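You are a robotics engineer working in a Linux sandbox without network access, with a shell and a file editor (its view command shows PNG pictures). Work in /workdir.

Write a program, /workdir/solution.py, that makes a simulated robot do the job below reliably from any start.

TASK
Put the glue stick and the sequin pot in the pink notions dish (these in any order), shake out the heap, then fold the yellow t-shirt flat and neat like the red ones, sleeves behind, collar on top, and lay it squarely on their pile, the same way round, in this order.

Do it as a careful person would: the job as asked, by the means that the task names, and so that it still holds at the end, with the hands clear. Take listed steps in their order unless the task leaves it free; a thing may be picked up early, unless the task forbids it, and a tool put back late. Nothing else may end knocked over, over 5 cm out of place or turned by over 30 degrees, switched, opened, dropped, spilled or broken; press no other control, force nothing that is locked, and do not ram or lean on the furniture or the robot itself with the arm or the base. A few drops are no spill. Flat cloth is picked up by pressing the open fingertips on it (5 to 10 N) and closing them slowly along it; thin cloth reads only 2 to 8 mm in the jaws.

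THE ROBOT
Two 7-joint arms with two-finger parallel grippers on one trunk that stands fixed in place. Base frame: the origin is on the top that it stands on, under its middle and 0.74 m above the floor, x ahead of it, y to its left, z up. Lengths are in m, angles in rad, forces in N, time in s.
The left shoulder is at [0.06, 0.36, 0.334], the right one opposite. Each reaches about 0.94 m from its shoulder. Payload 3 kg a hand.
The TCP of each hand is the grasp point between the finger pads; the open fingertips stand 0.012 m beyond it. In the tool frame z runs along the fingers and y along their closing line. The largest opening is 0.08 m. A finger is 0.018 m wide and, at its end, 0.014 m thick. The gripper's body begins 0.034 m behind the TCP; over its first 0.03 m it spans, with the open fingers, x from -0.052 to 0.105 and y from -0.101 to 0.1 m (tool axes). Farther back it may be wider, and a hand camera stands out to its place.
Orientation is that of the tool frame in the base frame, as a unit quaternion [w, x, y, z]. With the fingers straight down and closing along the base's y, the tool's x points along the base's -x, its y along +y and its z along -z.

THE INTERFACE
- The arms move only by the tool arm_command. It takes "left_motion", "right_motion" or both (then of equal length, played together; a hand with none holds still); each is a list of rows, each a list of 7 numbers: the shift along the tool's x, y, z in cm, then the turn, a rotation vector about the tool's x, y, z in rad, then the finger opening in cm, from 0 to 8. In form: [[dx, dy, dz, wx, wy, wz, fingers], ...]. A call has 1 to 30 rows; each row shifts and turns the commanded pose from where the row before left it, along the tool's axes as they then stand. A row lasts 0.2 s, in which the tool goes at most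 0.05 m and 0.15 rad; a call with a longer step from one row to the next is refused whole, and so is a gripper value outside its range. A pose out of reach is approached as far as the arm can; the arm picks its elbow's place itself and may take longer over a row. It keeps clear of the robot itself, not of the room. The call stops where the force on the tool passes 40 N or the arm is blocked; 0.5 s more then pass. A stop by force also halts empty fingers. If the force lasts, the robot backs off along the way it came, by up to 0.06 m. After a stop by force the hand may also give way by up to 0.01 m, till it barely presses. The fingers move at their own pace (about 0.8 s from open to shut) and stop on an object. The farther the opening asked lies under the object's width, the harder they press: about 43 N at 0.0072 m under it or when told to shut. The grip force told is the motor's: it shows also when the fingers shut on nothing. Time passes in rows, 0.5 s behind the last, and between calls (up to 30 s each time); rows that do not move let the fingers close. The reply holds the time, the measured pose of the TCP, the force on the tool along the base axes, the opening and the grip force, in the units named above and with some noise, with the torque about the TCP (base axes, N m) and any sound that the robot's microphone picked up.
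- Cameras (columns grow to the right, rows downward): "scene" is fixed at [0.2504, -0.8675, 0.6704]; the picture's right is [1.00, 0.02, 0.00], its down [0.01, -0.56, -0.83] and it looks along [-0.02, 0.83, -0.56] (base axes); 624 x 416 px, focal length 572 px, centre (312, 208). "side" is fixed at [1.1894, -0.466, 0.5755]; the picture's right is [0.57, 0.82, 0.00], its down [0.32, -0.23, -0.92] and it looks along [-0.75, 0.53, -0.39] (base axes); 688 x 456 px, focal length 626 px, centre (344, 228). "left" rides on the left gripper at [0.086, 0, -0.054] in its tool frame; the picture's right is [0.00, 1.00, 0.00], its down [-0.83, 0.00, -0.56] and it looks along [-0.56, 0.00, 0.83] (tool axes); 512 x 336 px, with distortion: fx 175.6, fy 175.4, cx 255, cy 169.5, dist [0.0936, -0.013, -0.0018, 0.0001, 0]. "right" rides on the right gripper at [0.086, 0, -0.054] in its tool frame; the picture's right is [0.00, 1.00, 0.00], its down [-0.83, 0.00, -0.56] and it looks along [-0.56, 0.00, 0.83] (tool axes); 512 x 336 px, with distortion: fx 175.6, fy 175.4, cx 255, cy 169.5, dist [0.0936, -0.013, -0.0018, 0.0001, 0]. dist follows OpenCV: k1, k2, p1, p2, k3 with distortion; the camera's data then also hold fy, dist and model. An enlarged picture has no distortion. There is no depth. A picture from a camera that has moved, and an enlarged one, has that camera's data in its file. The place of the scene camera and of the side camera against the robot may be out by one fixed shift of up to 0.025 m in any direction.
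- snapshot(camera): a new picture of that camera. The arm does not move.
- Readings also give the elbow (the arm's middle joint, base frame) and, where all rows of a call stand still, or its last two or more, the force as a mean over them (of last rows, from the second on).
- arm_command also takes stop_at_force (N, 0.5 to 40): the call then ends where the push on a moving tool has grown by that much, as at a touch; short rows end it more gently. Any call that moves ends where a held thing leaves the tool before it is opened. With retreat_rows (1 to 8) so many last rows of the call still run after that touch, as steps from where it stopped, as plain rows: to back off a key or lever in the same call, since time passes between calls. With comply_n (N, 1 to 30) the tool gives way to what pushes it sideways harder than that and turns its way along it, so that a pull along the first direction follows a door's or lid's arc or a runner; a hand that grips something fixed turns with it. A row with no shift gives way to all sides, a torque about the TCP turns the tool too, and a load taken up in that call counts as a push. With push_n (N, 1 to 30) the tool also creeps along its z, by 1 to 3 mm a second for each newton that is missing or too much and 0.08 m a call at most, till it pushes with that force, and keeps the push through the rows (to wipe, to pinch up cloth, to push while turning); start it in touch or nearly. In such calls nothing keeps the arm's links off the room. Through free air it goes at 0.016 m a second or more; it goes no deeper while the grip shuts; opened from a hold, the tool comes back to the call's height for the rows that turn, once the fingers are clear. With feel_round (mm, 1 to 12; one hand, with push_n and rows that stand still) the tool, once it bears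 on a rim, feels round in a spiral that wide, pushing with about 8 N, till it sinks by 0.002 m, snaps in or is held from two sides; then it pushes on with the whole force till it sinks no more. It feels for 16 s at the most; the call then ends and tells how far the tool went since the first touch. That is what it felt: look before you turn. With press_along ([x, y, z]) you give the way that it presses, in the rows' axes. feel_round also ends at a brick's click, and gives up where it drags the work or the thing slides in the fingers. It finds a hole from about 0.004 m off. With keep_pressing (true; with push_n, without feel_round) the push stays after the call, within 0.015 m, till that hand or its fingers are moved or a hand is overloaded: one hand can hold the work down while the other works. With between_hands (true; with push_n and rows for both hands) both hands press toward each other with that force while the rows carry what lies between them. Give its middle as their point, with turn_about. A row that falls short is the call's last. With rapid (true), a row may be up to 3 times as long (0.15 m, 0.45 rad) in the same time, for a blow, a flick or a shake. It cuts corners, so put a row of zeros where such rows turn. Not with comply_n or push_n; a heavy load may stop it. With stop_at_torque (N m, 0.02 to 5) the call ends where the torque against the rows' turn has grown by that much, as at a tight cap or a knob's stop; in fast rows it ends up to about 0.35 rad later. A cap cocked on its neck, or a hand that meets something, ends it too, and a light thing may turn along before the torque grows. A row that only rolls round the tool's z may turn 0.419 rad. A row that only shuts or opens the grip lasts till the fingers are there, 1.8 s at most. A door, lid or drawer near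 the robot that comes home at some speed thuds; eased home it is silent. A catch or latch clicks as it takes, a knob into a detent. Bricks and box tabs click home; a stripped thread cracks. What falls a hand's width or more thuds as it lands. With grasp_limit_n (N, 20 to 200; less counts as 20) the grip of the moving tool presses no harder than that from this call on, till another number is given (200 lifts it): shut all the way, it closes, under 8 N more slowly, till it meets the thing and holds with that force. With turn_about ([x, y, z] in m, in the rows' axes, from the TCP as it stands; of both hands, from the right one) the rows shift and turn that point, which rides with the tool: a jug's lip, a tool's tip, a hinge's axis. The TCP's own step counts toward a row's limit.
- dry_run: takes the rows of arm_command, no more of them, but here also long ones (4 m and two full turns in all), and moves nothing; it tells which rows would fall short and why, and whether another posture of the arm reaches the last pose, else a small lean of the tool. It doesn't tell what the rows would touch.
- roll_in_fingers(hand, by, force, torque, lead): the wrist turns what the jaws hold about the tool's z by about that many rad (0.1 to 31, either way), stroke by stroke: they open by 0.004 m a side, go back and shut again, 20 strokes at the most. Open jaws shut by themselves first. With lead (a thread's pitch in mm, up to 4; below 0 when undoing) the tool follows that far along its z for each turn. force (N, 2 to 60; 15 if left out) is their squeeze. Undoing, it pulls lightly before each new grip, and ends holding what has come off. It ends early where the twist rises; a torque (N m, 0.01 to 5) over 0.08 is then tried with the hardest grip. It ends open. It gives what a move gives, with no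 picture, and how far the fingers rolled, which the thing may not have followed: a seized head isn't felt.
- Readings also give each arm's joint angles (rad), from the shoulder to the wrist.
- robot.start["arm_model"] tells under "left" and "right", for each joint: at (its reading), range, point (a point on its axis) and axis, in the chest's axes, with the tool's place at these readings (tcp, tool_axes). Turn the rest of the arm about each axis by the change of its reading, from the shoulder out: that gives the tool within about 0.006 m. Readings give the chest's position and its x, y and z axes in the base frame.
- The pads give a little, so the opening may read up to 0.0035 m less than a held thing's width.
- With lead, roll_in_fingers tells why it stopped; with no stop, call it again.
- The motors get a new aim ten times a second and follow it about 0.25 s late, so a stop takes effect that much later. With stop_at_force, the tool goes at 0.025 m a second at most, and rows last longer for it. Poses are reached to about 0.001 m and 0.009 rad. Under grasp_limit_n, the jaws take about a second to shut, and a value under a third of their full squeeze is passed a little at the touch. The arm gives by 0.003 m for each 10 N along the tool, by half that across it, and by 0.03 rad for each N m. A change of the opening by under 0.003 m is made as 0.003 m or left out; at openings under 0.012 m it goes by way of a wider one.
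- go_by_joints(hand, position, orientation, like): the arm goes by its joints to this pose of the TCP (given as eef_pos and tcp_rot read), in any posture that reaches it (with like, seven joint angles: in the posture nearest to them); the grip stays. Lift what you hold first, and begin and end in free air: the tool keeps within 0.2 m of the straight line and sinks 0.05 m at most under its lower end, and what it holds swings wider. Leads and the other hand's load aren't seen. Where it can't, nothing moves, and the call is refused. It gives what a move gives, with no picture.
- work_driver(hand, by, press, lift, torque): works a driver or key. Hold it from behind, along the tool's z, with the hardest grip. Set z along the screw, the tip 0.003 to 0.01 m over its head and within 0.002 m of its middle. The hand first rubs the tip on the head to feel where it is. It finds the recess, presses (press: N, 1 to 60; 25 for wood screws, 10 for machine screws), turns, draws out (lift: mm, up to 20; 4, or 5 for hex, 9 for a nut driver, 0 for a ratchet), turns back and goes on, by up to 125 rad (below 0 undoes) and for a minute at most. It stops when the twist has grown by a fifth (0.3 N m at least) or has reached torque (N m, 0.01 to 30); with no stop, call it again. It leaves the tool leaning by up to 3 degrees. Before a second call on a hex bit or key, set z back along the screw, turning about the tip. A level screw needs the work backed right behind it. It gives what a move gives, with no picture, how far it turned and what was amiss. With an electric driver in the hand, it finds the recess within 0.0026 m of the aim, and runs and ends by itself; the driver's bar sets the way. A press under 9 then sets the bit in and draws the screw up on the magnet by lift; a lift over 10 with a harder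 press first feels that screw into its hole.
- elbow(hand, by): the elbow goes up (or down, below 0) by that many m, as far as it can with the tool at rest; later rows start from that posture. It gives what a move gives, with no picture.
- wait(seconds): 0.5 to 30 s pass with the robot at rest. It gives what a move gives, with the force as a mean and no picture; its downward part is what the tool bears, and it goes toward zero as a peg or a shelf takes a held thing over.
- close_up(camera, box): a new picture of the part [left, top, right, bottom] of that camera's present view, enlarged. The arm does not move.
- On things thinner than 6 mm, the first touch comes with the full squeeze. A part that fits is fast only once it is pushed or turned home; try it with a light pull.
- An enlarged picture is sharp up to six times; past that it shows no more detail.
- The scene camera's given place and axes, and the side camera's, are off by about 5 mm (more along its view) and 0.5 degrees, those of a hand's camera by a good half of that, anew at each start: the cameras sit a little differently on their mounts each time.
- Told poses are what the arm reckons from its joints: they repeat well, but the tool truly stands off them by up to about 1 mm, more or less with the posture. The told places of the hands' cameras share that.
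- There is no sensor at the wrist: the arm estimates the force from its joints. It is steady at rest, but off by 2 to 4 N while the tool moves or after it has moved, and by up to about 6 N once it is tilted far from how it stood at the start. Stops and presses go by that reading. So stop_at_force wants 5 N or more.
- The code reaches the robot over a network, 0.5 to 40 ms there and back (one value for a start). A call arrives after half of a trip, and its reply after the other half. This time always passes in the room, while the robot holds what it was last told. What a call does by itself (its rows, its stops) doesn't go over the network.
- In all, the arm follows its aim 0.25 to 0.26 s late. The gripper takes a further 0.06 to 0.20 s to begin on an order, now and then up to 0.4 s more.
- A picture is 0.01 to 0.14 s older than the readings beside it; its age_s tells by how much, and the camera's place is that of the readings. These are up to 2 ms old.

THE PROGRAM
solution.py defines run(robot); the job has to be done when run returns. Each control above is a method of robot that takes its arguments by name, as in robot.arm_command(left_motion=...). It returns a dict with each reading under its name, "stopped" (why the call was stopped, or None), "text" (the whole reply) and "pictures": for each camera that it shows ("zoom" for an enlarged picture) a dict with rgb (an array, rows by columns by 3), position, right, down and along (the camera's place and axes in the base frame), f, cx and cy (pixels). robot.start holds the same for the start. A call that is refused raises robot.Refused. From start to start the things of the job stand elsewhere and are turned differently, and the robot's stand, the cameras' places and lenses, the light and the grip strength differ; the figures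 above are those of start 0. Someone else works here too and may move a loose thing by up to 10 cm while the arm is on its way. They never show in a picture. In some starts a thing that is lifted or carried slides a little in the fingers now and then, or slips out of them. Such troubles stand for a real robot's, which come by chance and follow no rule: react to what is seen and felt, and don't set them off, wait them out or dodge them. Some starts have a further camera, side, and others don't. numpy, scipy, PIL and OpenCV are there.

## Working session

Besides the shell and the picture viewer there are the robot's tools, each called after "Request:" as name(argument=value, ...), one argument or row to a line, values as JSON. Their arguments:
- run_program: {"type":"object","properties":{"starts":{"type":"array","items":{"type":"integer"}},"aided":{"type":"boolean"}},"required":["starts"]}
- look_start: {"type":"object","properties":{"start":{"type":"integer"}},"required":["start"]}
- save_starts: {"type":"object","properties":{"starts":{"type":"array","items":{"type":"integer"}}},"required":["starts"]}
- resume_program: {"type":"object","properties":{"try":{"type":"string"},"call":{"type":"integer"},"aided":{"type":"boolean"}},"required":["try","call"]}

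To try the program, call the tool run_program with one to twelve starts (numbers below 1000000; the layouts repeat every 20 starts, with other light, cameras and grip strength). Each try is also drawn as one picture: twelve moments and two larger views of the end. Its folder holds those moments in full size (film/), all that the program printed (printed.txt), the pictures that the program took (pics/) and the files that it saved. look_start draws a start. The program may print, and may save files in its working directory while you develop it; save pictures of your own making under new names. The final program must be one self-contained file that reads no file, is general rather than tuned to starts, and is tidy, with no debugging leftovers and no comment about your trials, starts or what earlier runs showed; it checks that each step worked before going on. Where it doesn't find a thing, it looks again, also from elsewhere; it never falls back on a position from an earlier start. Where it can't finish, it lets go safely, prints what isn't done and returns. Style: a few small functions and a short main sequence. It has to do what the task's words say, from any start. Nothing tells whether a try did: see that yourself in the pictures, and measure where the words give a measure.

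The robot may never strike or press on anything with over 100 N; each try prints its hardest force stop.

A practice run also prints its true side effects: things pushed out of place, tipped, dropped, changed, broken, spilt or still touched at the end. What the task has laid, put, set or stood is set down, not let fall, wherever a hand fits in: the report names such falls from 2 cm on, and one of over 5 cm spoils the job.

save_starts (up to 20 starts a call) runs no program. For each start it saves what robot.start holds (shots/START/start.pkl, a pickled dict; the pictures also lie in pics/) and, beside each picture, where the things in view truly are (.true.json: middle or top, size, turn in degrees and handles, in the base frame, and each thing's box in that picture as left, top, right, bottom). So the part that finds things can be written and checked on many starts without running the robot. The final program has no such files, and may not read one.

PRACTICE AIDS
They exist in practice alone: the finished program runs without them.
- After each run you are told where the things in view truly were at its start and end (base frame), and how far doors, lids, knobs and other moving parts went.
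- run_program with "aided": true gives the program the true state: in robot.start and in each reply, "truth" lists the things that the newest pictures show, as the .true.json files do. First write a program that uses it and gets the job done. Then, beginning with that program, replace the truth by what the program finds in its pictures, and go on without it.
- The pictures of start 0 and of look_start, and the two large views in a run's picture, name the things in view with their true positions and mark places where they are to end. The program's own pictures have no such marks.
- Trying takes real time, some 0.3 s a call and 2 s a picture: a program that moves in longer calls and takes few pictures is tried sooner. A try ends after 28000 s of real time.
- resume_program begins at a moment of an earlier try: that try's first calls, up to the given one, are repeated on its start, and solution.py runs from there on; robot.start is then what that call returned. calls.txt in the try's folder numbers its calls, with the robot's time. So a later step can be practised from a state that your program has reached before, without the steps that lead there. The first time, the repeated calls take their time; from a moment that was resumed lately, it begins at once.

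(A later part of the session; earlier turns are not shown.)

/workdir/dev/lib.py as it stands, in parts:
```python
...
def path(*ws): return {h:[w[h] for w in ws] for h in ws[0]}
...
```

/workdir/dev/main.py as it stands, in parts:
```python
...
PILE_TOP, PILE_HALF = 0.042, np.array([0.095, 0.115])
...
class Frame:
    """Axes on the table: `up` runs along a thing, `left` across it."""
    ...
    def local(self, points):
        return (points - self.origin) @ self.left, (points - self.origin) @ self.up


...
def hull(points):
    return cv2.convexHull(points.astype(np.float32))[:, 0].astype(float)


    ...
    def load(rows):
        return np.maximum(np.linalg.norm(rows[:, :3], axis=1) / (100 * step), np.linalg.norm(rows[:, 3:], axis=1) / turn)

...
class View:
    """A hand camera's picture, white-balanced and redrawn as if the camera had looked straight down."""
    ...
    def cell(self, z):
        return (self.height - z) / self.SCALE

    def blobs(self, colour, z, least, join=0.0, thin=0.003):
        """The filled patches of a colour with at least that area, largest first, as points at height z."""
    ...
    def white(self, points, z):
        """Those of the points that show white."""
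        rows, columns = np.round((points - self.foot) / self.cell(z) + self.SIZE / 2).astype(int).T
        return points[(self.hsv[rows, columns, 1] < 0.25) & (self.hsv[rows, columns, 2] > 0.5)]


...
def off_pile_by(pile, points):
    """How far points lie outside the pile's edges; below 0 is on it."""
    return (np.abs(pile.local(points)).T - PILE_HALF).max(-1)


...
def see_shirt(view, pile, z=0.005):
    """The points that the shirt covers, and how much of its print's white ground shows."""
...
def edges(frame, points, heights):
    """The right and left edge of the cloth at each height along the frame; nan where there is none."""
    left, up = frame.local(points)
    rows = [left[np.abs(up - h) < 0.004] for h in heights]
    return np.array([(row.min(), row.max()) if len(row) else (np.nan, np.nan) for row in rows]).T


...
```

```bash
cd /workdir && sed -n 420,900p dev/main.py
```

```text
def locate(bot, notion, mat, near):
    """Where the thing is, seen from right above, and the way that it lies if it is not standing."""
    for _ in range(4):
        points = bot.search(lambda view: see_notion(view, notion, mat), notion.name, near, z=0.24, lead=0.066)
        box, width, length = box_around(points)
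        settled, near = near is not None and dist(box.origin, near) < 0.015, box.origin
        if settled:
            break
    return box.origin, box.up if notion is GLUE and length > 0.058 and length > 2 * width else None


def take(bot, notion, mat, spot, lying):
    """Grips and lifts the thing; gives the height of the grip, or None if it was not there to be had."""
    z = 0.016 if lying is not None else notion.grip_z
    pose = grasp_pose(LEFT, vec(spot, z), azimuth(LEFT, spot) if lying is None else angle(lying))
    if pose is None:
        pose = azimuth(LEFT, spot) - np.pi, tilt_at(LEFT, vec(spot, z))
    yaw, tilt = pose
    above = vec(spot, z) - 0.075 * tool_rotation(yaw, tilt).apply([0, 0, 1])
    bot.move({LEFT: [(above + vec(0, 0, 0.05), yaw, tilt), (above, yaw, tilt)]}, opening=7.5)
    points = see_notion(bot.snap(), notion, mat)
    if points is None or dist(box_around(points)[0].origin, spot) > 0.025:
        return None
    if bot.move({LEFT: [(vec(spot, z), yaw, tilt)]}, stop_at_force=12):
        bot.grip([LEFT], 0, grasp_limit_n=25)
    if not 0.6 * notion.width < bot.gap(LEFT) < notion.width + 0.008:
        bot.let_go([LEFT], 7.5)
        return None
    bot.move({LEFT: [(above, yaw, tilt)]})
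    return z


def set_in_dish(bot, notion, dish, grip_z):
    """Carries the thing over the table to its seat in the dish and sets it down."""
    seat, yaw, z = dish.at(0.008, notion.seat), usable_yaw(LEFT, dish.origin, angle(-dish.left)), 0.135 + grip_z
    inward = vec(SHOULDER[LEFT] + 0.5 * heading(azimuth(LEFT, bot.place(LEFT))), z)
    bot.move({LEFT: [bot.raised(LEFT, z), (inward,), (vec(seat, z), yaw)]})
    if bot.gap(LEFT) < 0.01:
        return
    now = see_dish(bot.snap())
    if now and dist(now.origin, dish.origin) > 0.015:
        seat, yaw = now.at(0.008, notion.seat), usable_yaw(LEFT, now.origin, angle(-now.left))
    bot.move({LEFT: [(vec(seat, z), yaw), (vec(seat, grip_z + 0.045),)]})
    bot.move({LEFT: [(vec(seat, grip_z + DISH_FLOOR + 0.001),)]}, stop_at_force=7)
    bot.let_go([LEFT], 100 * bot.gap(LEFT) + 1.0)


def put_in_dish(bot, notion, mat):
    dish, spot = find_from_above(bot, see_dish, "dish"), None
    for _ in range(7):
        spot, lying = locate(bot, notion, mat, spot)
        if dist(spot, dish.origin) < 0.2:
            dish = find_from_above(bot, see_dish, "dish", dish.origin)
            if np.all(np.abs(dish.local(spot)) < (0.048, 0.063)):
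                return
        grip_z = take(bot, notion, mat, spot, lying)
        if grip_z is not None:
            set_in_dish(bot, notion, dish, grip_z)
            spot = dish.at(0.008, notion.seat)
    raise Unfinished("the %s could not be put in the dish" % notion.name)


# ---------------------------------------------------------------- seeing the shirt

Cloth = namedtuple("Cloth", "points print_area")


def see_shirt(view, pile, z=0.005):
    """The points that the shirt covers, and how much of its print's white ground shows."""
    parts = view.blobs("yellow", z, 0.0012, thin=0.007)
    parts = [p for p in parts if len(p) * view.cell(z) ** 2 > 0.006 or dist(p.mean(0), pile.origin) > 0.13]
    if not parts or len(parts[0]) * view.cell(z) ** 2 < 0.008:
        return None
    points = np.vstack([p for p in parts if dist(p.mean(0), parts[0].mean(0)) < 0.3])
    return Cloth(points, len(view.white(points, z)) * view.cell(z) ** 2)


def find_shirt(bot, pile, near):
    """The shirt's points, from a view that shows all of it."""
    for _ in range(3):
        cloth = bot.search(lambda view: see_shirt(view, pile), "t-shirt", near)
        if dist(cloth.points, near).max() < 0.35:
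            break
        near = box_around(cloth.points)[0].origin
    return cloth


def edges(frame, points, heights):
    """The right and left edge of the cloth at each height along the frame; nan where there is none."""
    left, up = frame.local(points)
    rows = [left[np.abs(up - h) < 0.004] for h in heights]
    return np.array([(row.min(), row.max()) if len(row) else (np.nan, np.nan) for row in rows]).T


def find_hem(points):
    """The shirt's frame, from the middle of its hem toward the collar, if the lower body lies open; else None."""
    cell, size = 0.005, 170
    shape = np.full((50, 77), -1.0, np.float32)
    shape[:9, :], shape[:, :9], shape[:, -9:] = 0, 0, 0
    shape[9:, 9:-9] = 1 / (41 * 59)
    rim = np.ones(shape.shape, bool)
    rim[5:, 5:-5] = False
    shape[rim] = -1 / rim.sum()
    best = (0, None)
    for turn in np.radians(np.arange(0, 360, 3)):
        frame = Frame(points.mean(0), heading(turn))
        left, up = np.clip(np.array(frame.local(points)) / cell + size / 2, 0, size - 1).astype(int)
        mask = np.zeros((size, size), np.float32)
        mask[up, left] = 1
        _, score, _, (col, row) = cv2.minMaxLoc(cv2.matchTemplate(mask, shape, cv2.TM_CCORR))
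        if score > best[0]:
            best = score, Frame(frame.at((col + 38.5 - size / 2) * cell, (row + 8 - size / 2) * cell), frame.up)
    if best[0] < 0.88:
        return None
    frame, heights = best[1], np.arange(0.05, 0.21, 0.02)
    slope, offset = np.polyfit(heights, edges(frame, points, heights).mean(0), 1)
    frame = Frame(frame.at(offset, 0), frame.up + slope * frame.left)
    hem = edges(Frame(frame.origin, -frame.left), points, np.arange(-0.12, 0.13, 0.02))[0]
    frame = Frame(frame.at(0, np.median(hem)), frame.up)
    sides = np.abs(edges(frame, points, np.arange(0.03, 0.19, 0.02)))
    return frame if np.all(np.abs(sides - HEM_HALF) < 0.016) and np.all(np.abs(hem - np.median(hem)) < 0.022) else None


def sleeve_tip(shirt, points, side):
    return farthest(points[shirt.local(points)[1] > 0.2], side * shirt.left + 0.3 * shirt.up)


def lies_flat(shirt, points):
    """Whether the body is open to its full width and length and both sleeves show."""
    right, left = edges(shirt, points, np.arange(0.04, 0.22, 0.02))
    across, up = shirt.local(points)
    return bool(np.all(np.abs(left - right - 2 * HEM_HALF) < 0.022) and abs(up[np.abs(across) < 0.08].max() - 0.435) < 0.025
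                and min(across.max(), -across.min()) > 0.172)


# ---------------------------------------------------------------- shaking out and spreading

def site_cost(hems, axes, mat, pile):
    """For each place of the hem, how badly a shirt would lie there for the mat, the pile and the arms."""
    def away(hand, left, up):
        return dist(hems + axes.at(left, up), SHOULDER[hand])

    outline = [hems + axes.at(side * left, up) for side in (1, -1) for left, up in SHIRT_OUTLINE]
    on_mat = np.min([depth_inside(mat, p) for p in outline], axis=0)
    off_pile = np.min([off_pile_by(pile, p) for p in outline], axis=0)
    off_foot = np.min([away(LEFT, left, 0) for left in np.linspace(-HEM_HALF, HEM_HALF, 7)], axis=0)
    lacks = [(1000, -on_mat), (1, 0.06 - on_mat), (1000, 0.015 - off_pile), (1, 0.06 - off_pile),
             (100, 0.18 - off_foot), (1, 0.27 - off_foot), (3, 0.27 - away(LEFT, -HEM_HALF, 0)),
             (3, away(RIGHT, -HEM_HALF, 0) - 0.72), (2, away(RIGHT, -HOLD_HALF, 0.4) - 0.78),
             (1, away(LEFT, 0.24, 0.33) - 0.76)]
    return sum(weight * np.maximum(lack, 0) ** 2 for weight, lack in lacks) + 0.002 * (angle(axes.up) + 0.25) ** 2


def choose_site(mat, pile):
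    """Where the shirt is best spread: on the mat, off the pile and within reach of both hands."""
    hems = np.mgrid[0.2:0.55:0.005, 0.25:0.55:0.005].reshape(2, -1).T
    turns = np.radians(np.arange(-40, 31, 2.5))
    costs = np.array([site_cost(hems, Frame((0, 0), heading(turn)), mat, pile) for turn in turns])
    turn, hem = np.unravel_index(np.argmin(costs), costs.shape)
    return Frame(hems[hem], heading(turns[turn]))


def press_on(bot, poses, opening, raised):
    """Sets the open fingertips on the cloth with about 7 N; on cloth that is raised off the table it feels its way."""
    ways = {}
    for hand, (spot, yaw, tilt) in poses.items():
        lean = np.linalg.norm(tilt)
        touch = TOUCH_Z + 0.008 * np.sin(lean) - 0.012 * (1 - np.cos(lean))
        apart = heading(yaw) * -0.04 * (len(poses) > 1)
        ways[hand] = [(vec(spot + apart, touch + 0.12), yaw, tilt)]
        ways[hand] += [(vec(spot, touch + up), yaw, tilt) for up in ((0.08,) if raised else (0.035, 0.008, 0))]
    if not bot.move(ways, opening=opening) or any(dist(bot.place(hand), ways[hand][-1][0]) > 0.015 for hand in poses):
        return False
    if raised:
        bot.shift(poses, vec(0, 0, -0.08), stop_at_force=6)
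    for _ in range(4 if raised else 2):
        press = {hand: float(np.clip((7 - bot.now[hand + "_wrist_force"][2]) * 0.04, -0.3, 0.18)) for hand in poses}
        if max(map(abs, press.values())) < 0.09:
            break
        bot.send({hand: [[0, 0, press[hand], 0, 0, 0, opening]] for hand in poses})
    return True


def pinch(bot, poses, opening, raised=False):
    """Pinches up the cloth, or lets go again if a hand gets none. poses: for each hand (spot, yaw, tilt)."""
    if press_on(bot, poses, opening, raised):
        bot.grip(poses, 0, grasp_limit_n=200)
        if bot.holds_cloth(poses):
            return True
    bot.shift(poses, vec(0, 0, 0.004))
    bot.let_go(poses, opening)
    return False


def pinch_left(bot, spot, closing, opening, raised=False):
    pose = grasp_pose(LEFT, vec(spot, TOUCH_Z), angle(normal(closing)))
    return pose is not None and pinch(bot, {LEFT: (spot, *pose)}, opening, raised)


def trail(bot, ways, step):
    """Lays held cloth down along the ways, to their ends even if the move is cut short; tells whether all held."""
    bot.move(ways, step=step)
    for _ in range(2):
        if any(dist(bot.place(hand), way[-1][0]) > 0.02 for hand, way in ways.items()):
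            bot.move({hand: way[-1:] for hand, way in ways.items()}, step=step)
    return bot.holds_cloth(ways)


def two_hand_poses(spots, splay=0.0):
    """Pinch poses for both hands, closing across the line between them; None if one is out of reach."""
    across, poses = unit(spots[LEFT] - spots[RIGHT]), {}
    for hand, spot in spots.items():
        pose = grasp_pose(hand, vec(spot, TOUCH_Z), angle(-across * SIDE[hand]), either_way=False)
        if pose is None:
            return None
        yaw, tilt = pose
        if splay and np.linalg.norm(tilt) < splay:
            tilt = heading(yaw) * splay
        poses[hand] = (spot, yaw, tilt)
    return poses


def shake(bot, hands):
    up, down = vec(0, 0, 0.02), vec(0, 0, -0.1)
    ways = {hand: [(bot.place(hand) + offset,) for offset in (down, down, up, up) * 2] for hand in hands}
    bot.move(ways, step=0.14, rest=2, rapid=True)


def inside_tip(points, tip, depth):
    """A spot to pinch inside a tip of the cloth, and the way from the tip into the cloth."""
    inward = unit(points[dist(points, tip) < 0.05].mean(0) - tip)
    return tip + depth * inward, inward


def hang_by_one(bot, site, spot, inward, raised=False):
    """Lifts the shirt by one spot, shakes it and trails it out across the site."""
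    if not pinch_left(bot, spot, normal(inward), 4, raised):
        return False
    middle = site.at(0, 0.22)
    bot.move({LEFT: [bot.raised(LEFT, 0.4 if raised else 0.1), (vec(middle, 0.58), azimuth(LEFT, middle) - 0.6)]})
    shake(bot, [LEFT])
    path = [(-0.2, 0.54), (0.25, 0.06), (0.29, 0.022)]
    held = trail(bot, {LEFT: [(vec(site.at(left, 0.2), z),) for left, z in path]}, 0.045)
    bot.let_go([LEFT], 5)
    return held


def hang_by_two(bot, site, spots, drop, opening):
    """Lifts the shirt by two spots, draws it taut, shakes it and trails it toward the robot; it hangs `drop` deep."""
    poses = two_hand_poses(spots)
    if poses is None or not pinch(bot, poses, opening):
        return False
    half, middle = dist(*spots.values()) / 2, site.at(0.02, 0.22)
    lift = {hand: (vec(spot, 0.1), yaw, tilt) for hand, (spot, yaw, tilt) in poses.items()}
    bot.move(together(lift, pair(middle, site.left, max(half - 0.01, 0.14), drop + 0.1)))
    if drop < SHIRT_LENGTH and bot.holds_cloth(HANDS):
        taut = not bot.move(together(pair(middle, site.left, 0.27, drop + 0.1)), stop_at_force=6)
        half = dist(bot.place(LEFT), bot.place(RIGHT)) / 2 - 0.012 * taut
        bot.move(together(pair(middle, site.left, half, drop + 0.1)))
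        shake(bot, HANDS)
    aside, end = max(0, half - 0.18), 0.015 if drop == SHIRT_LENGTH else 0.04
    path = [(end + drop + 0.015, drop + 0.04), (end + drop + 0.015, drop), (end + 0.065, 0.05), (end, 0.02)]
    held = trail(bot, together(*[pair(site.at(aside, up), site.left, half + 0.002, z) for up, z in path]), 0.035)
    bot.let_go(HANDS, 2.5, -0.025 * site.up)
    return held


def hem_spots(site, shirt, points):
    """Pinch spots in the hem's corners, for each hand the one on its side."""
    spots = {}
    for hand in HANDS:
        outward = shirt.left * np.sign(shirt.left @ site.left) * SIDE[hand]
        corner = farthest(points[shirt.local(points)[1] < 0.15], outward - shirt.up)
        spots[hand] = corner + 0.006 * shirt.up - 0.013 * outward
    return spots


def widest_tips(site, points, after_pair):
    """The next two tips to hang it by: its two ends, or what trails farthest and the held end farther from that."""
    near = points[site.local(points)[1] < 0.11] if after_pair else []
    ends = [farthest(near if len(near) else points, side * site.left) for side in (1, -1)]
    if after_pair:
        trailing = farthest(points, site.up)
        ends[int(dist(ends[0], trailing) > dist(ends[1], trailing))] = trailing
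    return dict(zip(HANDS, ends))


def next_hold(site, cloth, shirt, last):
    """How to lift the shirt next, by its hem, by two tips or by one, and where.

    The left hand has to get the wearer's left side. A print that shows while the collar is far tells that it has not.
    """
    points = cloth.points
    collar_far = shirt.up @ site.up > 0 if shirt else last == "two"
    if cloth.print_area > 0.0006 and collar_far:
        return "one", {LEFT: farthest(points, -site.left)}
    if shirt:
        return "hem", hem_spots(site, shirt, points)
    if last in ("one", "two"):
        tips = widest_tips(site, points, last == "two")
        if dist(*tips.values()) > 0.36 and two_hand_poses(tips):
            return "two", tips
    usable = points[np.abs(dist(points, SHOULDER[LEFT]) - 0.53) < 0.3]
    return "one", {LEFT: farthest(usable, -site.left) if last == "one" else usable[np.argmax(dist(usable, points.mean(0)))]}


def take_off_pile(bot, site, pile, points):
    """Lifts cloth that has come to lie on the pile and trails it out on the site; tells whether there was any."""
    on_pile = points[off_pile_by(pile, points) < -0.02]
    if len(on_pile) < 0.03 * len(points):
        return False
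    spot = on_pile[np.argmin(dist(on_pile, pile.at(-0.055, 0.07)))]
    hang_by_one(bot, site, *inside_tip(on_pile, spot, 0.005), raised=True)
    return True


def spread(bot, site, pile):
    """Shakes the shirt out till it lies flat and face down on the site; gives its frame and its points."""
    last, misses = None, 0
    for _ in range(MOST_LIFTS):
        cloth = find_shirt(bot, pile, site.at(0, 0.22))
        if take_off_pile(bot, site, pile, cloth.points):
            last, misses = "one", 0
            continue
        shirt = find_hem(cloth.points)
        if shirt and last == "hem" and cloth.print_area < 0.0006 and lies_flat(shirt, cloth.points):
            return shirt, cloth.points
        hold, tips = next_hold(site, cloth, shirt if misses < 2 else None, last if misses < 2 else None)
        inside = {hand: inside_tip(cloth.points, tip, 0.022 + 0.012 * (misses % 4)) for hand, tip in tips.items()}
        if hold == "one":
            done = hang_by_one(bot, site, *inside[LEFT])
        elif hold == "two":
            done = hang_by_two(bot, site, {hand: inside[hand][0] for hand in HANDS}, 0.33, 4)
        else:
            done = hang_by_two(bot, site, tips, SHIRT_LENGTH, 3)
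        misses = 0 if done and not hold == last == "hem" else misses + 1
        last = hold if done else last
    raise Unfinished("the t-shirt could not be spread flat")


# ---------------------------------------------------------------- folding

def fold_over(bot, spot, goal, inward, height):
    """Pinches an edge, turns it over in a low arc and lays it at the goal."""
    if not pinch_left(bot, spot, inward, 3):
        return False
    way = []
    for share in np.linspace(0, 1, 7)[1:]:
        p = vec(spot + (goal - spot) * (1 - np.cos(np.pi * share)) / 2, 0.014 * (1 + share) + height * np.sin(np.pi * share))
        way.append((p, None, tilt_at(LEFT, p) - 0.3 * share * inward))
    bot.move({LEFT: way}, step=0.035)
    bot.grip([LEFT], 2)
    bot.shift([LEFT], vec(0.015 * inward, 0.02), vec(0.015 * inward, 0.1))
    return True


def fold_side(bot, pile, shirt, points, side):
    """Folds in what lies out on one side, first at the hem and then at the sleeve; gives the shirt's points."""
    inward, tip = -side * shirt.left, shirt.local(sleeve_tip(shirt, points, side))
    for _ in range(5):
        left, up = shirt.local(points)
        out = side * left > FOLD_HALF + 0.028
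        if np.any(out & (up < 0.08)):
            k = np.argmax(np.where(up < 0.12, side * left - 0.6 * np.abs(up - 0.025), -1))
            goal = shirt.at(side * (2 * FOLD_HALF + 0.014) - left[k], up[k])
            fold_over(bot, points[k] + 0.008 * inward, goal, inward, 0.045)
        elif np.any(out & (up > 0.2)):
            edge = sleeve_tip(shirt, points, side)
            tip_left, tip_up = tip or shirt.local(edge)
            goal = shirt.at(side * (2 * FOLD_HALF + 0.008) - tip_left, np.clip(tip_up, 0.32, 0.36) - SLEEVE_DROP)
            if fold_over(bot, edge + 0.01 * inward - 0.012 * shirt.up, goal, inward, 0.07):
                tip = None
        else:
            break
        points = find_shirt(bot, pile, shirt.at(0, 0.22)).points
    return points


def is_strip(shirt, points):
    """Whether both sides are folded in along straight lines, as wide apart as the pile is wide."""
    right, left = edges(shirt, points, np.arange(0.03, 0.38, 0.02))
    width = left - right
    return bool(np.all(width < 0.215) and np.all(width[:8] > 0.135) and np.all(width[8:] > 0.16))


def shoulder_spots(shirt, points):
    """Spots just inside the strip's upper corners, low enough for the pinch to take the folded sleeves too."""
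    right, left = np.nanmean(edges(shirt, points, [0.35, 0.365, 0.38]), axis=1)
    across, up = shirt.local(points)
    places = {LEFT: left - INSET, RIGHT: right + INSET}
    return {hand: shirt.at(at, up[np.abs(across - at) < 0.006].max() - DEPTH) for hand, at in places.items()}


def draw_nearer(bot, shirt, points, by):
    """Draws the strip's upper end toward the right hand."""
    edge = shirt.at(edges(shirt, points, [0.33])[0, 0] + 0.012, 0.33)
    if pinch_left(bot, edge, shirt.left, 4):
        bot.shift([LEFT], vec(0, 0, 0.012), vec(-by * shirt.left, 0.012), step=0.02)
        bot.let_go([LEFT], 5, -0.015 * shirt.left)


def take_by_shoulders(bot, pile, shirt, points):
    """Pinches both shoulders; gives the strip's frame, or None if they are not to be had."""
    for _ in range(5):
        spots = shoulder_spots(shirt, points)
        poses = two_hand_poses(spots, splay=0.2)
        if poses is None:
            draw_nearer(bot, shirt, points, np.clip(1.2 * (dist(spots[RIGHT], SHOULDER[RIGHT]) - 0.79), 0.03, 0.1))
        elif pinch(bot, poses, OPENING):
            return shirt
        points = find_shirt(bot, pile, shirt.at(0, 0.22)).points
        box = box_around(points)[0]
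        up = box.up * np.sign(box.up @ shirt.up)
        shirt = Frame(box.origin + up * ((points - box.origin) @ up).min(), up)
        if not is_strip(shirt, points):
            break
    return None


def lay_on_pile(bot, site, shirt, pile):
    """Lifts the strip, lays its hem half on the pile and turns the chest half over on it; tells if it got there."""
    half = dist(bot.place(LEFT), bot.place(RIGHT)) / 2 + STRETCH
    start = (bot.place(LEFT) + bot.place(RIGHT))[:2] / 2
    lift = [pair(start - back * shirt.up, shirt.left, half, z, 0.2) for back, z in ((0.03, 0.12), (0.14, 0.3), (0.2, 0.51))]
    bot.move(together(*lift, pair(pile.at(0, 0.1), -pile.left, half, PILE_TOP + 0.47, 0.2)), step=0.035, rest=5)
    if not bot.holds_cloth(HANDS):
        trail(bot, together(*[pair(site.at(0, up), site.left, half, z, 0.2) for up, z in ((0.38, 0.5), (0.1, 0.03))]), 0.04)
        bot.let_go(HANDS, 5)
        return False
    path = [(0.1, 0.44), (0.026, 0.39), (-0.148, 0.21), (-0.058, 0.17), (0.018, 0.105), (0.058, 0.045)]
    trail(bot, together(*[pair(pile.at(0, up), -pile.left, half, PILE_TOP + z, 0.2) for up, z in path]), 0.03)
    bot.let_go(HANDS, 6.5)
    bot.move(together(pair(pile.at(0, -0.03), -pile.left, half + 0.06, 0.3, 0.1)))
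    return True


def lies_neatly(bot, pile):
    """Whether the shirt covers the pile edge to edge, with its whole print flat on top and away from the collar."""
    view, z = bot.look(pile.origin, z=0.4, lead=0.066), PILE_TOP + 0.012
    cloth = see_shirt(view, pile, z)
    if cloth is None or cloth.print_area < 0.0035 or pile.local(view.white(cloth.points, z).mean(0))[1] > 0:
        return False
    extents = np.array([(part.max(), -part.min()) for part in pile.local(cloth.points)])
    sides = np.abs(edges(pile, cloth.points, np.arange(-0.08, 0.09, 0.02)))
    bare = np.vstack([pile.origin] + view.blobs("red", PILE_TOP, 0.001))
    return bool(np.all(np.abs(extents - PILE_HALF[:, None]) < 0.022) and np.all(np.abs(extents.sum(1) - 2 * PILE_HALF) < 0.022)
                and np.all(sides > 0.065) and off_pile_by(pile, bare).max() < 0.02)


def fold_onto_pile(bot, mat):
    """Spreads, folds and lays the shirt, and begins again where the outcome is not neat."""
    pile = find_from_above(bot, see_pile, "pile of red t-shirts")
    for _ in range(MOST_FOLDS):
        site = choose_site(mat, pile)
        shirt, points = spread(bot, site, pile)
        for side in (-1, 1, -1):
            points = fold_side(bot, pile, shirt, points, side)
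        if not is_strip(shirt, points):
            continue
        pile = find_from_above(bot, see_pile, "pile of red t-shirts", pile.origin)
        shirt = take_by_shoulders(bot, pile, shirt, points)
        if shirt and lay_on_pile(bot, site, shirt, pile) and lies_neatly(bot, pile):
            return
    raise Unfinished("the t-shirt does not lie neatly folded on the pile")


def let_go_safely(bot):
    """Sets down what the hands still hold and lifts them clear."""
    holding = [hand for hand in HANDS if bot.opening[hand] == 0]
    if holding:
        bot.shift(holding, vec(0, 0, 0.025 - min(bot.place(hand)[2] for hand in holding)), stop_at_force=7)
        bot.let_go(holding, 7)


def run(robot):
    bot = Bot(robot)
    to_do = ["sequin pot in the dish", "glue stick in the dish", "t-shirt shaken out, folded and on the pile"]
    try:
        mat = find_mat(bot)
        for notion in (POT, GLUE):
            put_in_dish(bot, notion, mat)
```

```bash
cd /workdir && cat dev/hooks.py; echo ------; cat dev/build.sh; echo ------; cat dev/x1.py; echo ------; cat dev/x3.py; echo ------; cat dev/p3.py; echo ------; cat dev/ed.py; echo -----; cat dev/t5.py; echo ----; cat dev/t6.py; ls runs | tail -30
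```

```text
# ======== development hooks
import sys, time, pickle, os
_n = [0]; _spy_pic = []
class _Spy:
    def __init__(s, r):
        s.r = r; s.start = r.start; s.Refused = r.Refused; s.truth = None; s.n = 0
        if 'time' not in s.start: s.start = dict(r.wait(seconds=0.5))
    def __getattr__(s, name):
        def f(**kw):
            r = getattr(s.r, name)(**kw); s.n += 1
            if r.get('pictures'): s.truth = r.get('truth'); s.pic = list(r['pictures'].values())[0]
            if name in ('arm_command', 'go_by_joints'):
                hs = [h for h in HANDS if h + '_motion' in kw or kw.get('hand') == h]
                print('   #%d n%d t%.0f' % (s.n, len(kw.get(hs[0] + '_motion', [])), r['time']), *['%s %s g%.1f F%s q%s' % (h[0], np.round(r[h + '_eef_pos'], 3).tolist(), r[h + '_finger_gap'] * 1000, np.round(r[h + '_wrist_force']).astype(int).tolist(), np.round(r[h + '_joint angles'], 1).tolist()) for h in hs])
                for l in r['text'].split('\n'):
                    if not l.startswith(('time', 'left_', 'right_', 'chest', 'left joints', 'right joints', 'stops so')): print('  ! #%d' % s.n, l[:170])
            return r
        return f
def _fmt(x):
    if isinstance(x, Frame): return 'F(%.3f,%.3f,%.0f)' % (*x.origin, np.degrees(angle(x.up)))
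    if isinstance(x, np.ndarray): return str(np.round(x, 3).tolist()) if x.size < 20 else 'pts'
    if isinstance(x, dict): return '{' + ' '.join(_fmt(v) for v in x.values()) + '}'
    if isinstance(x, Notion): return x.name
    if isinstance(x, (tuple, list)): return '(' + ' '.join(map(_fmt, x)) + ')'
    if isinstance(x, (Bot, View)) or callable(x): return ''
    if isinstance(x, float): return '%.3f' % x
    return str(x)
def _trace(name, pre=False):
    f = globals()[name]
    def g(*a, **k):
        if pre: print('>', name, 'at #%d' % _spy.n, _fmt([x for x in a if not isinstance(x, Frame)]))
        r = f(*a, **k); print('<', name, _fmt(r)); return r
    globals()[name] = g
def _top(view, c, half=0.36, res=0.002, z=0.005):
    n = int(2 * half / res); X, Y = np.meshgrid(c[0] + half - res * np.arange(n), c[1] + half - res * np.arange(n), indexing='ij')
    r = ((X - view.foot[0]) / view.cell(z) + view.SIZE / 2).astype(np.float32); cc = ((Y - view.foot[1]) / view.cell(z) + view.SIZE / 2).astype(np.float32)
    im = np.ascontiguousarray(np.clip(cv2.remap(view.rgb, cc, r, cv2.INTER_LINEAR) * 255, 0, 255).astype(np.uint8)[:, :, ::-1])
    return im, lambda p: (int((c[1] + half - p[1]) / res), int((c[0] + half - p[0]) / res))
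_last = {}
def _hook():
    for n in ('put_in_dish', 'hang_by_one', 'hang_by_two', 'fold_over', 'draw_nearer', 'take_by_shoulders', 'lay_on_pile'): _trace(n, True)
    for n in ('find_mat', 'find_from_above', 'locate', 'take', 'choose_site', 'find_hem', 'lies_flat', 'is_strip', 'lies_neatly') + tuple(globals().get('_MORE', ())): _trace(n)
    see = see_shirt
    def see2(view, *a):
        r = see(view, *a)
        if r is not None:
            _n[0] += 1; im, px = _top(view, box_around(r.points)[0].origin, 0.32)
            y = [t for t in (_spy.truth or []) if t['name'].startswith('yellow')]
            if y:
                for k, q in enumerate(y[0]['own_corners'] + [y[0]['neck']]): cv2.putText(im, 'ABCDN'[k], px(q), 0, 0.5, (255, 0, 255), 1)
                cv2.putText(im, '%s top %s' % (y[0]['lies_open'], y[0]['top_z']), (5, im.shape[0] - 8), 0, 0.6, (255, 255, 255), 1)
            _last.update(im=im, px=px, name='top_%02d.png' % _n[0]); cv2.imwrite(_last['name'], im)
            pickle.dump((r.points.astype(np.float32), r.print_area, y), open('pts_%02d.pkl' % _n[0], 'wb'))
            print('look %d at #%d print %.4f' % (_n[0], _spy.n, r.print_area))
        return r
    globals()['see_shirt'] = see2
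    pin = pinch
    def pin2(bot, poses, *a, **k):
        r = pin(bot, poses, *a, **k); print('  pinch', r, [round(bot.gap(h) * 1000, 1) for h in poses])
        if _last:
            for h, p in poses.items(): cv2.circle(_last['im'], _last['px'](p[0]), 5, ((255, 255, 0) if h == LEFT else (0, 0, 255)), 2 if r else 1)
            cv2.imwrite(_last['name'], _last['im'])
        return r
    globals()['pinch'] = pin2
def _final(robot, tag='end', zs=(0, 0.1)):
    for cam in ('side', 'scene'):
        try:
            w = robot.snapshot(camera=cam)['pictures'][cam]; c = _last.get('pile')
            if c is None: return
            d = np.array([[*(c + heading(t) * 0.17), z] for t in np.arange(0, 6.3, 0.5) for z in zs]) - w['position']
            u = d @ w['right'] / (d @ w['along']) * w['f'] + w['cx']; v = d @ w['down'] / (d @ w['along']) * w['f'] + w['cy']; H, W = w['rgb'].shape[:2]
            p = robot.close_up(camera=cam, box=[int(max(0, u.min())), int(max(0, v.min())), int(min(W - 1, u.max())), int(min(H - 1, v.max()))])['pictures']['zoom']
            cv2.imwrite('%s_%s.png' % (tag, cam), p['rgb'][:, :, ::-1])
        except Exception as e: print('no final', cam, e)
_run = globals().get('_experiment', run)
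def run(robot):
    global _spy
    sys.stdout = open('log.txt', 'w', buffering=1); _spy = _Spy(robot); _hook()
    sp = see_pile
    def sp2(view):
        r = sp(view)
        if r: _last['pile'] = r.origin
        return r
    globals()['see_pile'] = sp2
    sn = Bot.snap
    def sn2(s): _last['view'] = sn(s); _spy_pic[:] = _spy.pic, _spy.truth; return _last['view']
    Bot.snap = sn2
    mv = Bot.move
    def mv2(s, ways, **k):
        r = mv(s, ways, **k)
        if k.get('rest') == 5 and globals().get('_HANG'): _final(_spy, 'hang', (0.05, 0.52))
        return r
    Bot.move = mv2
    ln = lies_neatly
    def ln2(bot, pile):
        r = ln(bot, pile); _last['k'] = _last.get('k', 0) + 1; tag = 'end%d' % _last['k']
        cv2.imwrite(tag + '_a.png', _top(_last['view'], pile.origin, 0.19, 0.0012, 0.054)[0]); _final(_spy, tag)
        pickle.dump((_spy_pic[0], bot.gains, pile.origin, pile.up, _spy_pic[1], r), open(tag + '.pkl', 'wb'))
        return r
    globals()['lies_neatly'] = ln2
    _run(_spy)
    print('END', [t for t in (_spy.truth or []) if t['name'].startswith('yellow')])
------
#!/bin/sh
# build.sh [experiment file]
cd /workdir; cat dev/main.py $1 dev/hooks.py > solution.py; python3 -c "import ast;ast.parse(open('solution.py').read())"
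------

import os
_st = int(os.getcwd().split('start')[-1])
INSET, DEPTH, OPENING, STRETCH, SLEEVE_DROP = [(0.018, 0.024, 5, 0.002, 0.015), (0.022, 0.038, 4, 0.002, 0.015), (0.018, 0.024, 5, 0.007, 0.015)][_st // 20 % 3]
MOST_FOLDS = 1
------

def _film(robot, c, name):
    for cam in CAMS:
        w = robot.snapshot(camera=cam)['pictures'][cam]; d = vec(c, 0.08) - w['position']
        u = d @ w['right'] / (d @ w['along']) * w['f'] + w['cx']; v = d @ w['down'] / (d @ w['along']) * w['f'] + w['cy']; r = 0.15 * w['f'] / (d @ w['along'])
        p = robot.close_up(camera=cam, box=[int(u - r), int(v - 0.7 * r), int(u + r), int(v + 0.7 * r)])['pictures']['zoom']; cv2.imwrite('f%s_%s.png' % (name, cam), p['rgb'][:, :, ::-1])

def _experiment(robot):
    bot = Bot(robot); bot.gains = np.ones(3); bot.opening = {h: 0.0 for h in HANDS}
    pile = Frame(PILE[:2], heading(np.radians(PILE[2]))); _last['pile'] = pile.origin
    shirt = Frame((0, 0), -normal(unit(bot.place(LEFT)[:2] - bot.place(RIGHT)[:2])))
    half = dist(bot.place(LEFT), bot.place(RIGHT)) / 2 + STRETCH
    start = (bot.place(LEFT) + bot.place(RIGHT))[:2] / 2
    lift = [pair(start - back * shirt.up, shirt.left, half, z, SPLAY) for back, z in ((0.03, 0.12), (0.14, 0.3), (0.2, 0.51))]
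    bot.move(together(*lift, pair(pile.at(0, PATH[0][0]), -pile.left, half, PILE_TOP + 0.47, SPLAY)), step=0.035, rest=5)
    def way(up, z, roll=0):
        return {h: (p, yaw, tilt - roll * pile.up) for h, (p, yaw, tilt) in pair(pile.at(0, up), -pile.left, half, PILE_TOP + z, SPLAY).items()}
    trail(bot, together(*[way(*w) for w in PATH]), 0.03)
    _film(robot, pile.at(0, 0.03), '0')
    bot.grip(HANDS, OPEN)
    _film(robot, pile.at(0, 0.03), '1')
    bot.shift(HANDS, *[vec(b * pile.up, dz) for b, dz in BRUSH], step=0.02)
    _film(robot, pile.at(0, 0.03), '2')
    bot.shift(HANDS, vec(0, 0, 0.09))
    bot.move(together(pair(pile.at(0, -0.03), -pile.left, half + 0.06, 0.3)))
    lies_neatly(bot, pile)
CAMS = ('scene',)
------
PILE, STRETCH, SPLAY = (0.324, -0.032, 130), 0.0, 0.3
PATH = [(0.09, 0.44), (0.016, 0.39), (-0.16, 0.2), (-0.07, 0.17, 0.1), (0.02, 0.12, 0.2), (0.078, 0.065, 0.3)]
OPEN, BRUSH = 4, [(0.02, 0.0)]
------
s=open('/workdir/dev/main.py').read()
def rep(a,b):
    global s
    assert s.count(a)==1,(s.count(a),a)
    s=s.replace(a,b)
def between(a,b,new):
    global s
    i=s.index(a); j=s.index(b,i) if b else len(s); s=s[:i]+new+s[j:]
def save(): open('/workdir/dev/main.py','w').write(s)
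-----
# outline of the laid bundle in the pile's frame, from end*.pkl
import sys; sys.path.insert(0,'/workdir/dev')
from main import *
import glob,pickle
f=lambda v:str(np.nan_to_num(np.round(np.array(v)*1000)).astype(int).tolist()).replace(' ','')
for d in sorted(g for r in sys.argv[1:] for g in glob.glob('runs/%s_*/end*.pkl'%r)):
    pic,g,o,u,T,r=pickle.load(open(d,'rb')); pile=Frame(o,u); v=View(pic,g); c=see_shirt(v,pile,0.054); p=c.points
    R,L=edges(pile,p,[-0.09,-0.04,0,0.04,0.08]); t,b=-edges(Frame(pile.origin,pile.left),p,[-0.07,-0.04,0,0.04,0.07])
    y=[t for t in T or [] if t['name'].startswith('yellow')]; e=''
    if y: y=y[0]; e='z %s op %s hem,neck %s'%(y['top_z'],y['lies_open'],f(pile.local(np.array(y['own_corners'][:2]+[y['neck']])[:,:2])[1]))
    ex=[(q.max(),-q.min()) for q in pile.local(p)]
    print(d[5:].replace('start','').replace('/end',':').replace('.pkl',''),int(r),'ext',f(ex),'R',f(R),'L',f(L),'bot',f(b),'top',f(t),'pr %.4f'%c.print_area,e)
----
import sys; sys.path.insert(0,'/workdir/dev')
from main import *
import json
from PIL import Image
def load(f):
    j=json.load(open(f[:-4]+'.json')); p={k:(np.array(v) if isinstance(v,list) else v) for k,v in j.items()}; p['rgb']=np.array(Image.open(f).convert('RGB')); return p
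if __name__=='__main__':
    d='runs/023_start106/pics/'; print(open(d+'048_left.json').read()[:400])
    g=white_balance(load(d+'005_left.png')['rgb']); v=View(load(d+'048_left.png'),g); print(g)
    r,c=np.round((np.array([0.358,-0.185])-v.foot)/v.cell(0.03)+360).astype(int)
    np.set_printoptions(linewidth=220)
    h=(v.hsv[r-26:r+27:3,c-26:c+27:3,0]+180)%360-180; print(np.round(h).astype(int)); print(np.round(v.hsv[r-26:r+27:6,c-26:c+27:3,1]*100).astype(int))
021_start9
022_start21
022_start27
022_start29
022_start37
022_start41
022_start45
022_start47
022_start49
022_start60
022_start61
022_start67
022_start69
023_start104
023_start106
023_start109
023_start117
023_start121
023_start62
023_start63
023_start66
023_start78
023_start81
023_start87
023_start89
024_start104
025_start104
026_start109
027_start109
028_start109
```

```bash
cd /workdir && sed -n 895,910p dev/main.py; python3 dev/t5.py 022 023 026 027 028; ls runs/028_start109 runs/023_start121; cat dev/grid.py
```

```text
    bot = Bot(robot)
    to_do = ["sequin pot in the dish", "glue stick in the dish", "t-shirt shaken out, folded and on the pile"]
    try:
        mat = find_mat(bot)
        for notion in (POT, GLUE):
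            put_in_dish(bot, notion, mat)
            to_do.pop(0)
        fold_onto_pile(bot, mat)
    except (Unfinished, robot.Refused) as trouble:
        print("Not done: %s (%s)" % ("; ".join(to_do), trouble))
        let_go_safely(bot)
023_109:1 0 ext [[118,112],[94,104]] R [-92,-94,-96,-106,-105] L [104,105,106,110,104] bot [-104,-103,-104,-101,-99] top [90,90,76,81,81] pr 0.0057 z 0.1 op 0.25 hem,neck [61,63,20]
023_117:1 0 ext [[98,111],[79,139]] R [-101,-106,-94,-89,13] L [94,87,88,85,75] bot [-139,-132,-104,-134,-131] top [60,58,62,78,78] pr 0.0000 z 0.128 op 0.28 hem,neck [78,55,-103]
023_121:1 0 ext [[107,95],[119,112]] R [-89,-90,-93,-94,-95] L [105,105,104,100,98] bot [-109,-109,-111,-107,-102] top [112,107,94,118,118] pr 0.0060 z 0.082 op 0.28 hem,neck [71,65,85]
023_62:1 0 ext [[95,103],[124,113]] R [-103,-101,-99,-101,-90] L [88,87,86,84,91] bot [-109,-110,-112,-110,-107] top [117,118,116,110,118] pr 0.0059 z 0.08 op 0.3 hem,neck [64,57,118]
023_63:1 0 ext [[100,110],[125,108]] R [-85,-98,-110,-107,-98] L [99,97,98,99,95] bot [-106,-103,-108,-108,-105] top [109,116,116,123,114] pr 0.0000 z 0.081 op 0.3 hem,neck [69,83,116]
023_66:1 0 ext [[81,111],[99,105]] R [-99,-109,-96,-103,-85] L [78,81,75,71,80] bot [-102,-105,17,-103,-100] top [87,76,77,95,97] pr 0.0000 z 0.113 op 0.22 hem,neck [67,58,26]
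023_78:1 0 ext [[98,102],[125,105]] R [-85,-92,-96,-102,-92] L [88,96,94,96,89] bot [-103,-105,-105,-102,-97] top [124,118,114,123,117] pr 0.0064 z 0.082 op 0.3 hem,neck [83,74,121]
023_81:1 0 ext [[105,93],[94,118]] R [-81,-81,-80,-91,-89] L [104,104,105,100,-43] bot [-117,-118,-118,-116,-116] top [91,78,65,75,68] pr 0.0053 z 0.111 op 0.24 hem,neck [58,58,16]
023_87:1 0 ext [[105,114],[93,111]] R [-113,-109,-107,-106,-90] L [84,93,103,105,50] bot [-106,-110,4,-111,-109] top [93,89,72,84,62] pr 0.0000 z 0.094 op 0.27 hem,neck [66,53,17]
023_89:1 0 ext [[102,107],[80,118]] R [-106,-104,-105,-104,-54] L [81,87,96,102,77] bot [-114,-116,3,-6,-117] top [73,79,76,77,79] pr 0.0000 z 0.104 op 0.25 hem,neck [78,58,6]
026_109:1 0 ext [[113,106],[106,106]] R [-84,-87,-91,-90,-103] L [111,109,110,105,113] bot [-106,-105,-105,-103,-102] top [105,104,84,80,86] pr 0.0058 z 0.101 op 0.27 hem,neck [62,60,41]
027_109:1 0 ext [[115,98],[110,107]] R [-86,-89,-92,-95,-96] L [113,111,111,108,107] bot [-107,-107,-107,-107,-105] top [108,91,97,105,103] pr 0.0059 z 0.08 op 0.28 hem,neck [57,62,87]
028_109:1 0 ext [[110,96],[132,105]] R [-84,-85,-89,-92,-91] L [107,108,108,108,107] bot [-104,-104,-103,-101,-100] top [132,120,114,123,121] pr 0.0063 z 0.078 op 0.31 hem,neck [54,49,104]
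runs/023_start121:
calls.txt
end1.pkl
end1_a.png
end1_scene.png
end1_side.png
film
film.png
log.txt
pics
printed.txt
pts_01.pkl
pts_02.pkl
pts_03.pkl
pts_04.pkl
pts_05.pkl
pts_06.pkl
pts_07.pkl
pts_08.pkl
pts_09.pkl
pts_10.pkl
solution.py
top_01.png
top_02.png
top_03.png
top_04.png
top_05.png
top_06.png
top_07.png
top_08.png
top_09.png
top_10.png

runs/028_start109:
calls.txt
end1.pkl
end1_a.png
end1_scene.png
end1_side.png
f0_scene.png
f1_scene.png
f2_scene.png
film
film.png
log.txt
pics
printed.txt
pts_01.pkl
solution.py
top_01.png
import sys,cv2,glob,numpy as np
# usage: grid.py W per pattern...  images scaled to width W
W=int(sys.argv[1]); per=int(sys.argv[2]); ims=[]
for pat in sys.argv[3:]:
    for f in sorted(glob.glob(pat)):
        im=cv2.imread(f); im=cv2.resize(im,(W,int(im.shape[0]*W/im.shape[1])),interpolation=cv2.INTER_AREA)
        t=f.replace('/workdir/','').replace('runs/','').replace('pics/','').replace('.png','').replace('start','s')
        cv2.putText(im,t,(3,12),0,0.4,(0,0,0),3); cv2.putText(im,t,(3,12),0,0.4,(255,255,255),1); ims.append(im)
rows=[]
for i in range(0,len(ims),per):
    r=ims[i:i+per]; H=max(x.shape[0] for x in r)
    r=np.hstack([np.pad(x,((0,H-x.shape[0]),(0,0),(0,0))) for x in r]); rows.append(np.pad(r,((0,0),(0,W*per-r.shape[1]),(0,0))))
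cv2.imwrite('/workdir/dev/out/s.png',np.vstack(rows))
```

```bash
cd /workdir && cat > dev/t7.py <<'EOF'
import sys; sys.path.insert(0,'/workdir/dev')
from main import *
import glob,pickle
for d in sorted(g for r in sys.argv[1:] for g in glob.glob('runs/%s_*/end*.pkl'%r)):
    pic,g,o,u,T,r=pickle.load(open(d,'rb')); pile=Frame(o,u); view=View(pic,g); z=0.054; cloth=see_shirt(view,pile,z)
    H=hull(cloth.points)
    grid=view.foot+(np.indices((720,720)).reshape(2,-1).T-360)*view.cell(z)
    grid=grid[off_pile_by(pile,grid)<0.0]
    w=view.white(grid,z)
    extents = np.array([(part.max(), -part.min()) for part in pile.local(cloth.points)])
    sides = np.abs(edges(pile, cloth.points, np.arange(-0.08, 0.09, 0.02)))
    reds=view.blobs("red", PILE_TOP, 0.001)
    bare = np.vstack([pile.origin] + reds)
    print(d[5:],'white %.4f'%(len(w)*view.cell(z)**2), np.round(pile.local(w.mean(0)),3) if len(w) else None, 'ext',np.round(extents,3).tolist(),'sides %.3f'%sides.min(),'bare %.3f'%off_pile_by(pile,bare).max(),[ (np.round(pile.local(b.mean(0)),2).tolist(), round(len(b)*view.cell(z)**2,4)) for b in reds])
EOF
python3 dev/t7.py 022 023 026 027 028
```

```text
023_start109/end1.pkl white 0.0061 [-0.007 -0.029] ext [[0.118, 0.112], [0.094, 0.104]] sides 0.092 bare 0.120 [([-0.0, -0.03], np.float64(0.0023)), ([0.19, -0.03], np.float64(0.002)), ([0.02, 0.09], np.float64(0.0014))]
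023_start117/end1.pkl white 0.0001 [-0.046 -0.031] ext [[0.098, 0.111], [0.079, 0.139]] sides 0.013 bare 0.102 [([-0.02, 0.08], np.float64(0.0035)), ([0.17, 0.01], np.float64(0.002))]
023_start121/end1.pkl white 0.0068 [ 0.001 -0.017] ext [[0.107, 0.095], [0.119, 0.112]] sides 0.088 bare 0.109 [([-0.0, -0.03], np.float64(0.0021)), ([0.18, -0.01], np.float64(0.002))]
023_start62/end1.pkl white 0.0059 [ 0.005 -0.033] ext [[0.095, 0.103], [0.124, 0.113]] sides 0.084 bare 0.103 [([0.01, -0.03], np.float64(0.0023)), ([0.17, 0.0], np.float64(0.002))]
023_start63/end1.pkl white 0.0065 [ 0.007 -0.041] ext [[0.1, 0.11], [0.125, 0.108]] sides 0.085 bare 0.124 [([0.01, -0.04], np.float64(0.0023)), ([0.19, -0.02], np.float64(0.0022))]
023_start66/end1.pkl white 0.0063 [-0.009 -0.039] ext [[0.081, 0.111], [0.099, 0.105]] sides 0.070 bare 0.122 [([-0.01, -0.04], np.float64(0.0023)), ([0.19, 0.03], np.float64(0.0021)), ([-0.02, 0.09], np.float64(0.0012))]
023_start78/end1.pkl white 0.0064 [ 0.001 -0.025] ext [[0.098, 0.102], [0.125, 0.105]] sides 0.085 bare 0.114 [([-0.0, -0.03], np.float64(0.0024)), ([0.18, -0.01], np.float64(0.0021))]
023_start81/end1.pkl white 0.0059 [-0.003 -0.037] ext [[0.105, 0.093], [0.094, 0.118]] sides 0.043 bare 0.101 [([0.02, 0.09], np.float64(0.0029)), ([0.0, -0.05], np.float64(0.0022)), ([0.17, -0.02], np.float64(0.0019))]
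023_start87/end1.pkl white 0.0058 [-0.017 -0.049] ext [[0.105, 0.114], [0.093, 0.111]] sides 0.050 bare 0.102 [([-0.02, -0.05], np.float64(0.0024)), ([0.17, 0.05], np.float64(0.002)), ([0.03, 0.09], np.float64(0.0017))]
023_start89/end1.pkl white 0.0098 [-0.    -0.004] ext [[0.102, 0.107], [0.08, 0.118]] sides 0.054 bare 0.123 [([-0.0, -0.05], np.float64(0.0026)), ([-0.0, 0.09], np.float64(0.0025)), ([0.19, -0.04], np.float64(0.002))]
026_start109/end1.pkl white 0.0058 [ 0.    -0.034] ext [[0.113, 0.106], [0.106, 0.106]] sides 0.083 bare 0.121 [([-0.0, -0.03], np.float64(0.0025)), ([0.19, -0.02], np.float64(0.0025))]
027_start109/end1.pkl white 0.0059 [ 0.    -0.039] ext [[0.115, 0.098], [0.11, 0.107]] sides 0.087 bare 0.122 [([-0.0, -0.04], np.float64(0.0026)), ([0.19, -0.02], np.float64(0.0024))]
028_start109/end1.pkl white 0.0063 [ 0.002 -0.019] ext [[0.11, 0.096], [0.132, 0.105]] sides 0.083 bare 0.122 [([0.18, -0.03], np.float64(0.003)), ([0.0, -0.02], np.float64(0.0026))]
```

```bash
cd /workdir && python3 dev/grid.py 400 3 'runs/028_start109/end1_*.png' 'runs/023_start121/end1_*.png' 'runs/023_start62/end1_*.png' && cat runs/028_start109/printed.txt | head -30; tail -3 runs/023_start121/log.txt | cut -c1-1200
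```

```text
< lies_neatly False
Not done: t-shirt shaken out, folded and on the pile (the t-shirt does not lie neatly folded on the pile)
END [{'name': 'yellow t-shirt', 'centre': [0.334, -0.059, 0.055], 'corners': [[0.198, -0.025, 0.058], [0.314, -0.192, 0.046], [0.469, -0.087, 0.048], [0.337, 0.08, 0.063]], 'top_z': 0.082, 'own_corners': [[0.254, -0.025, 0.05], [0.309, 0.011, 0.055], [0.368, 0.027, 0.054], [0.261, -0.067, 0.05]], 'lies_open': 0.28, 'neck': [0.287, 0.019, 0.043]}]
```

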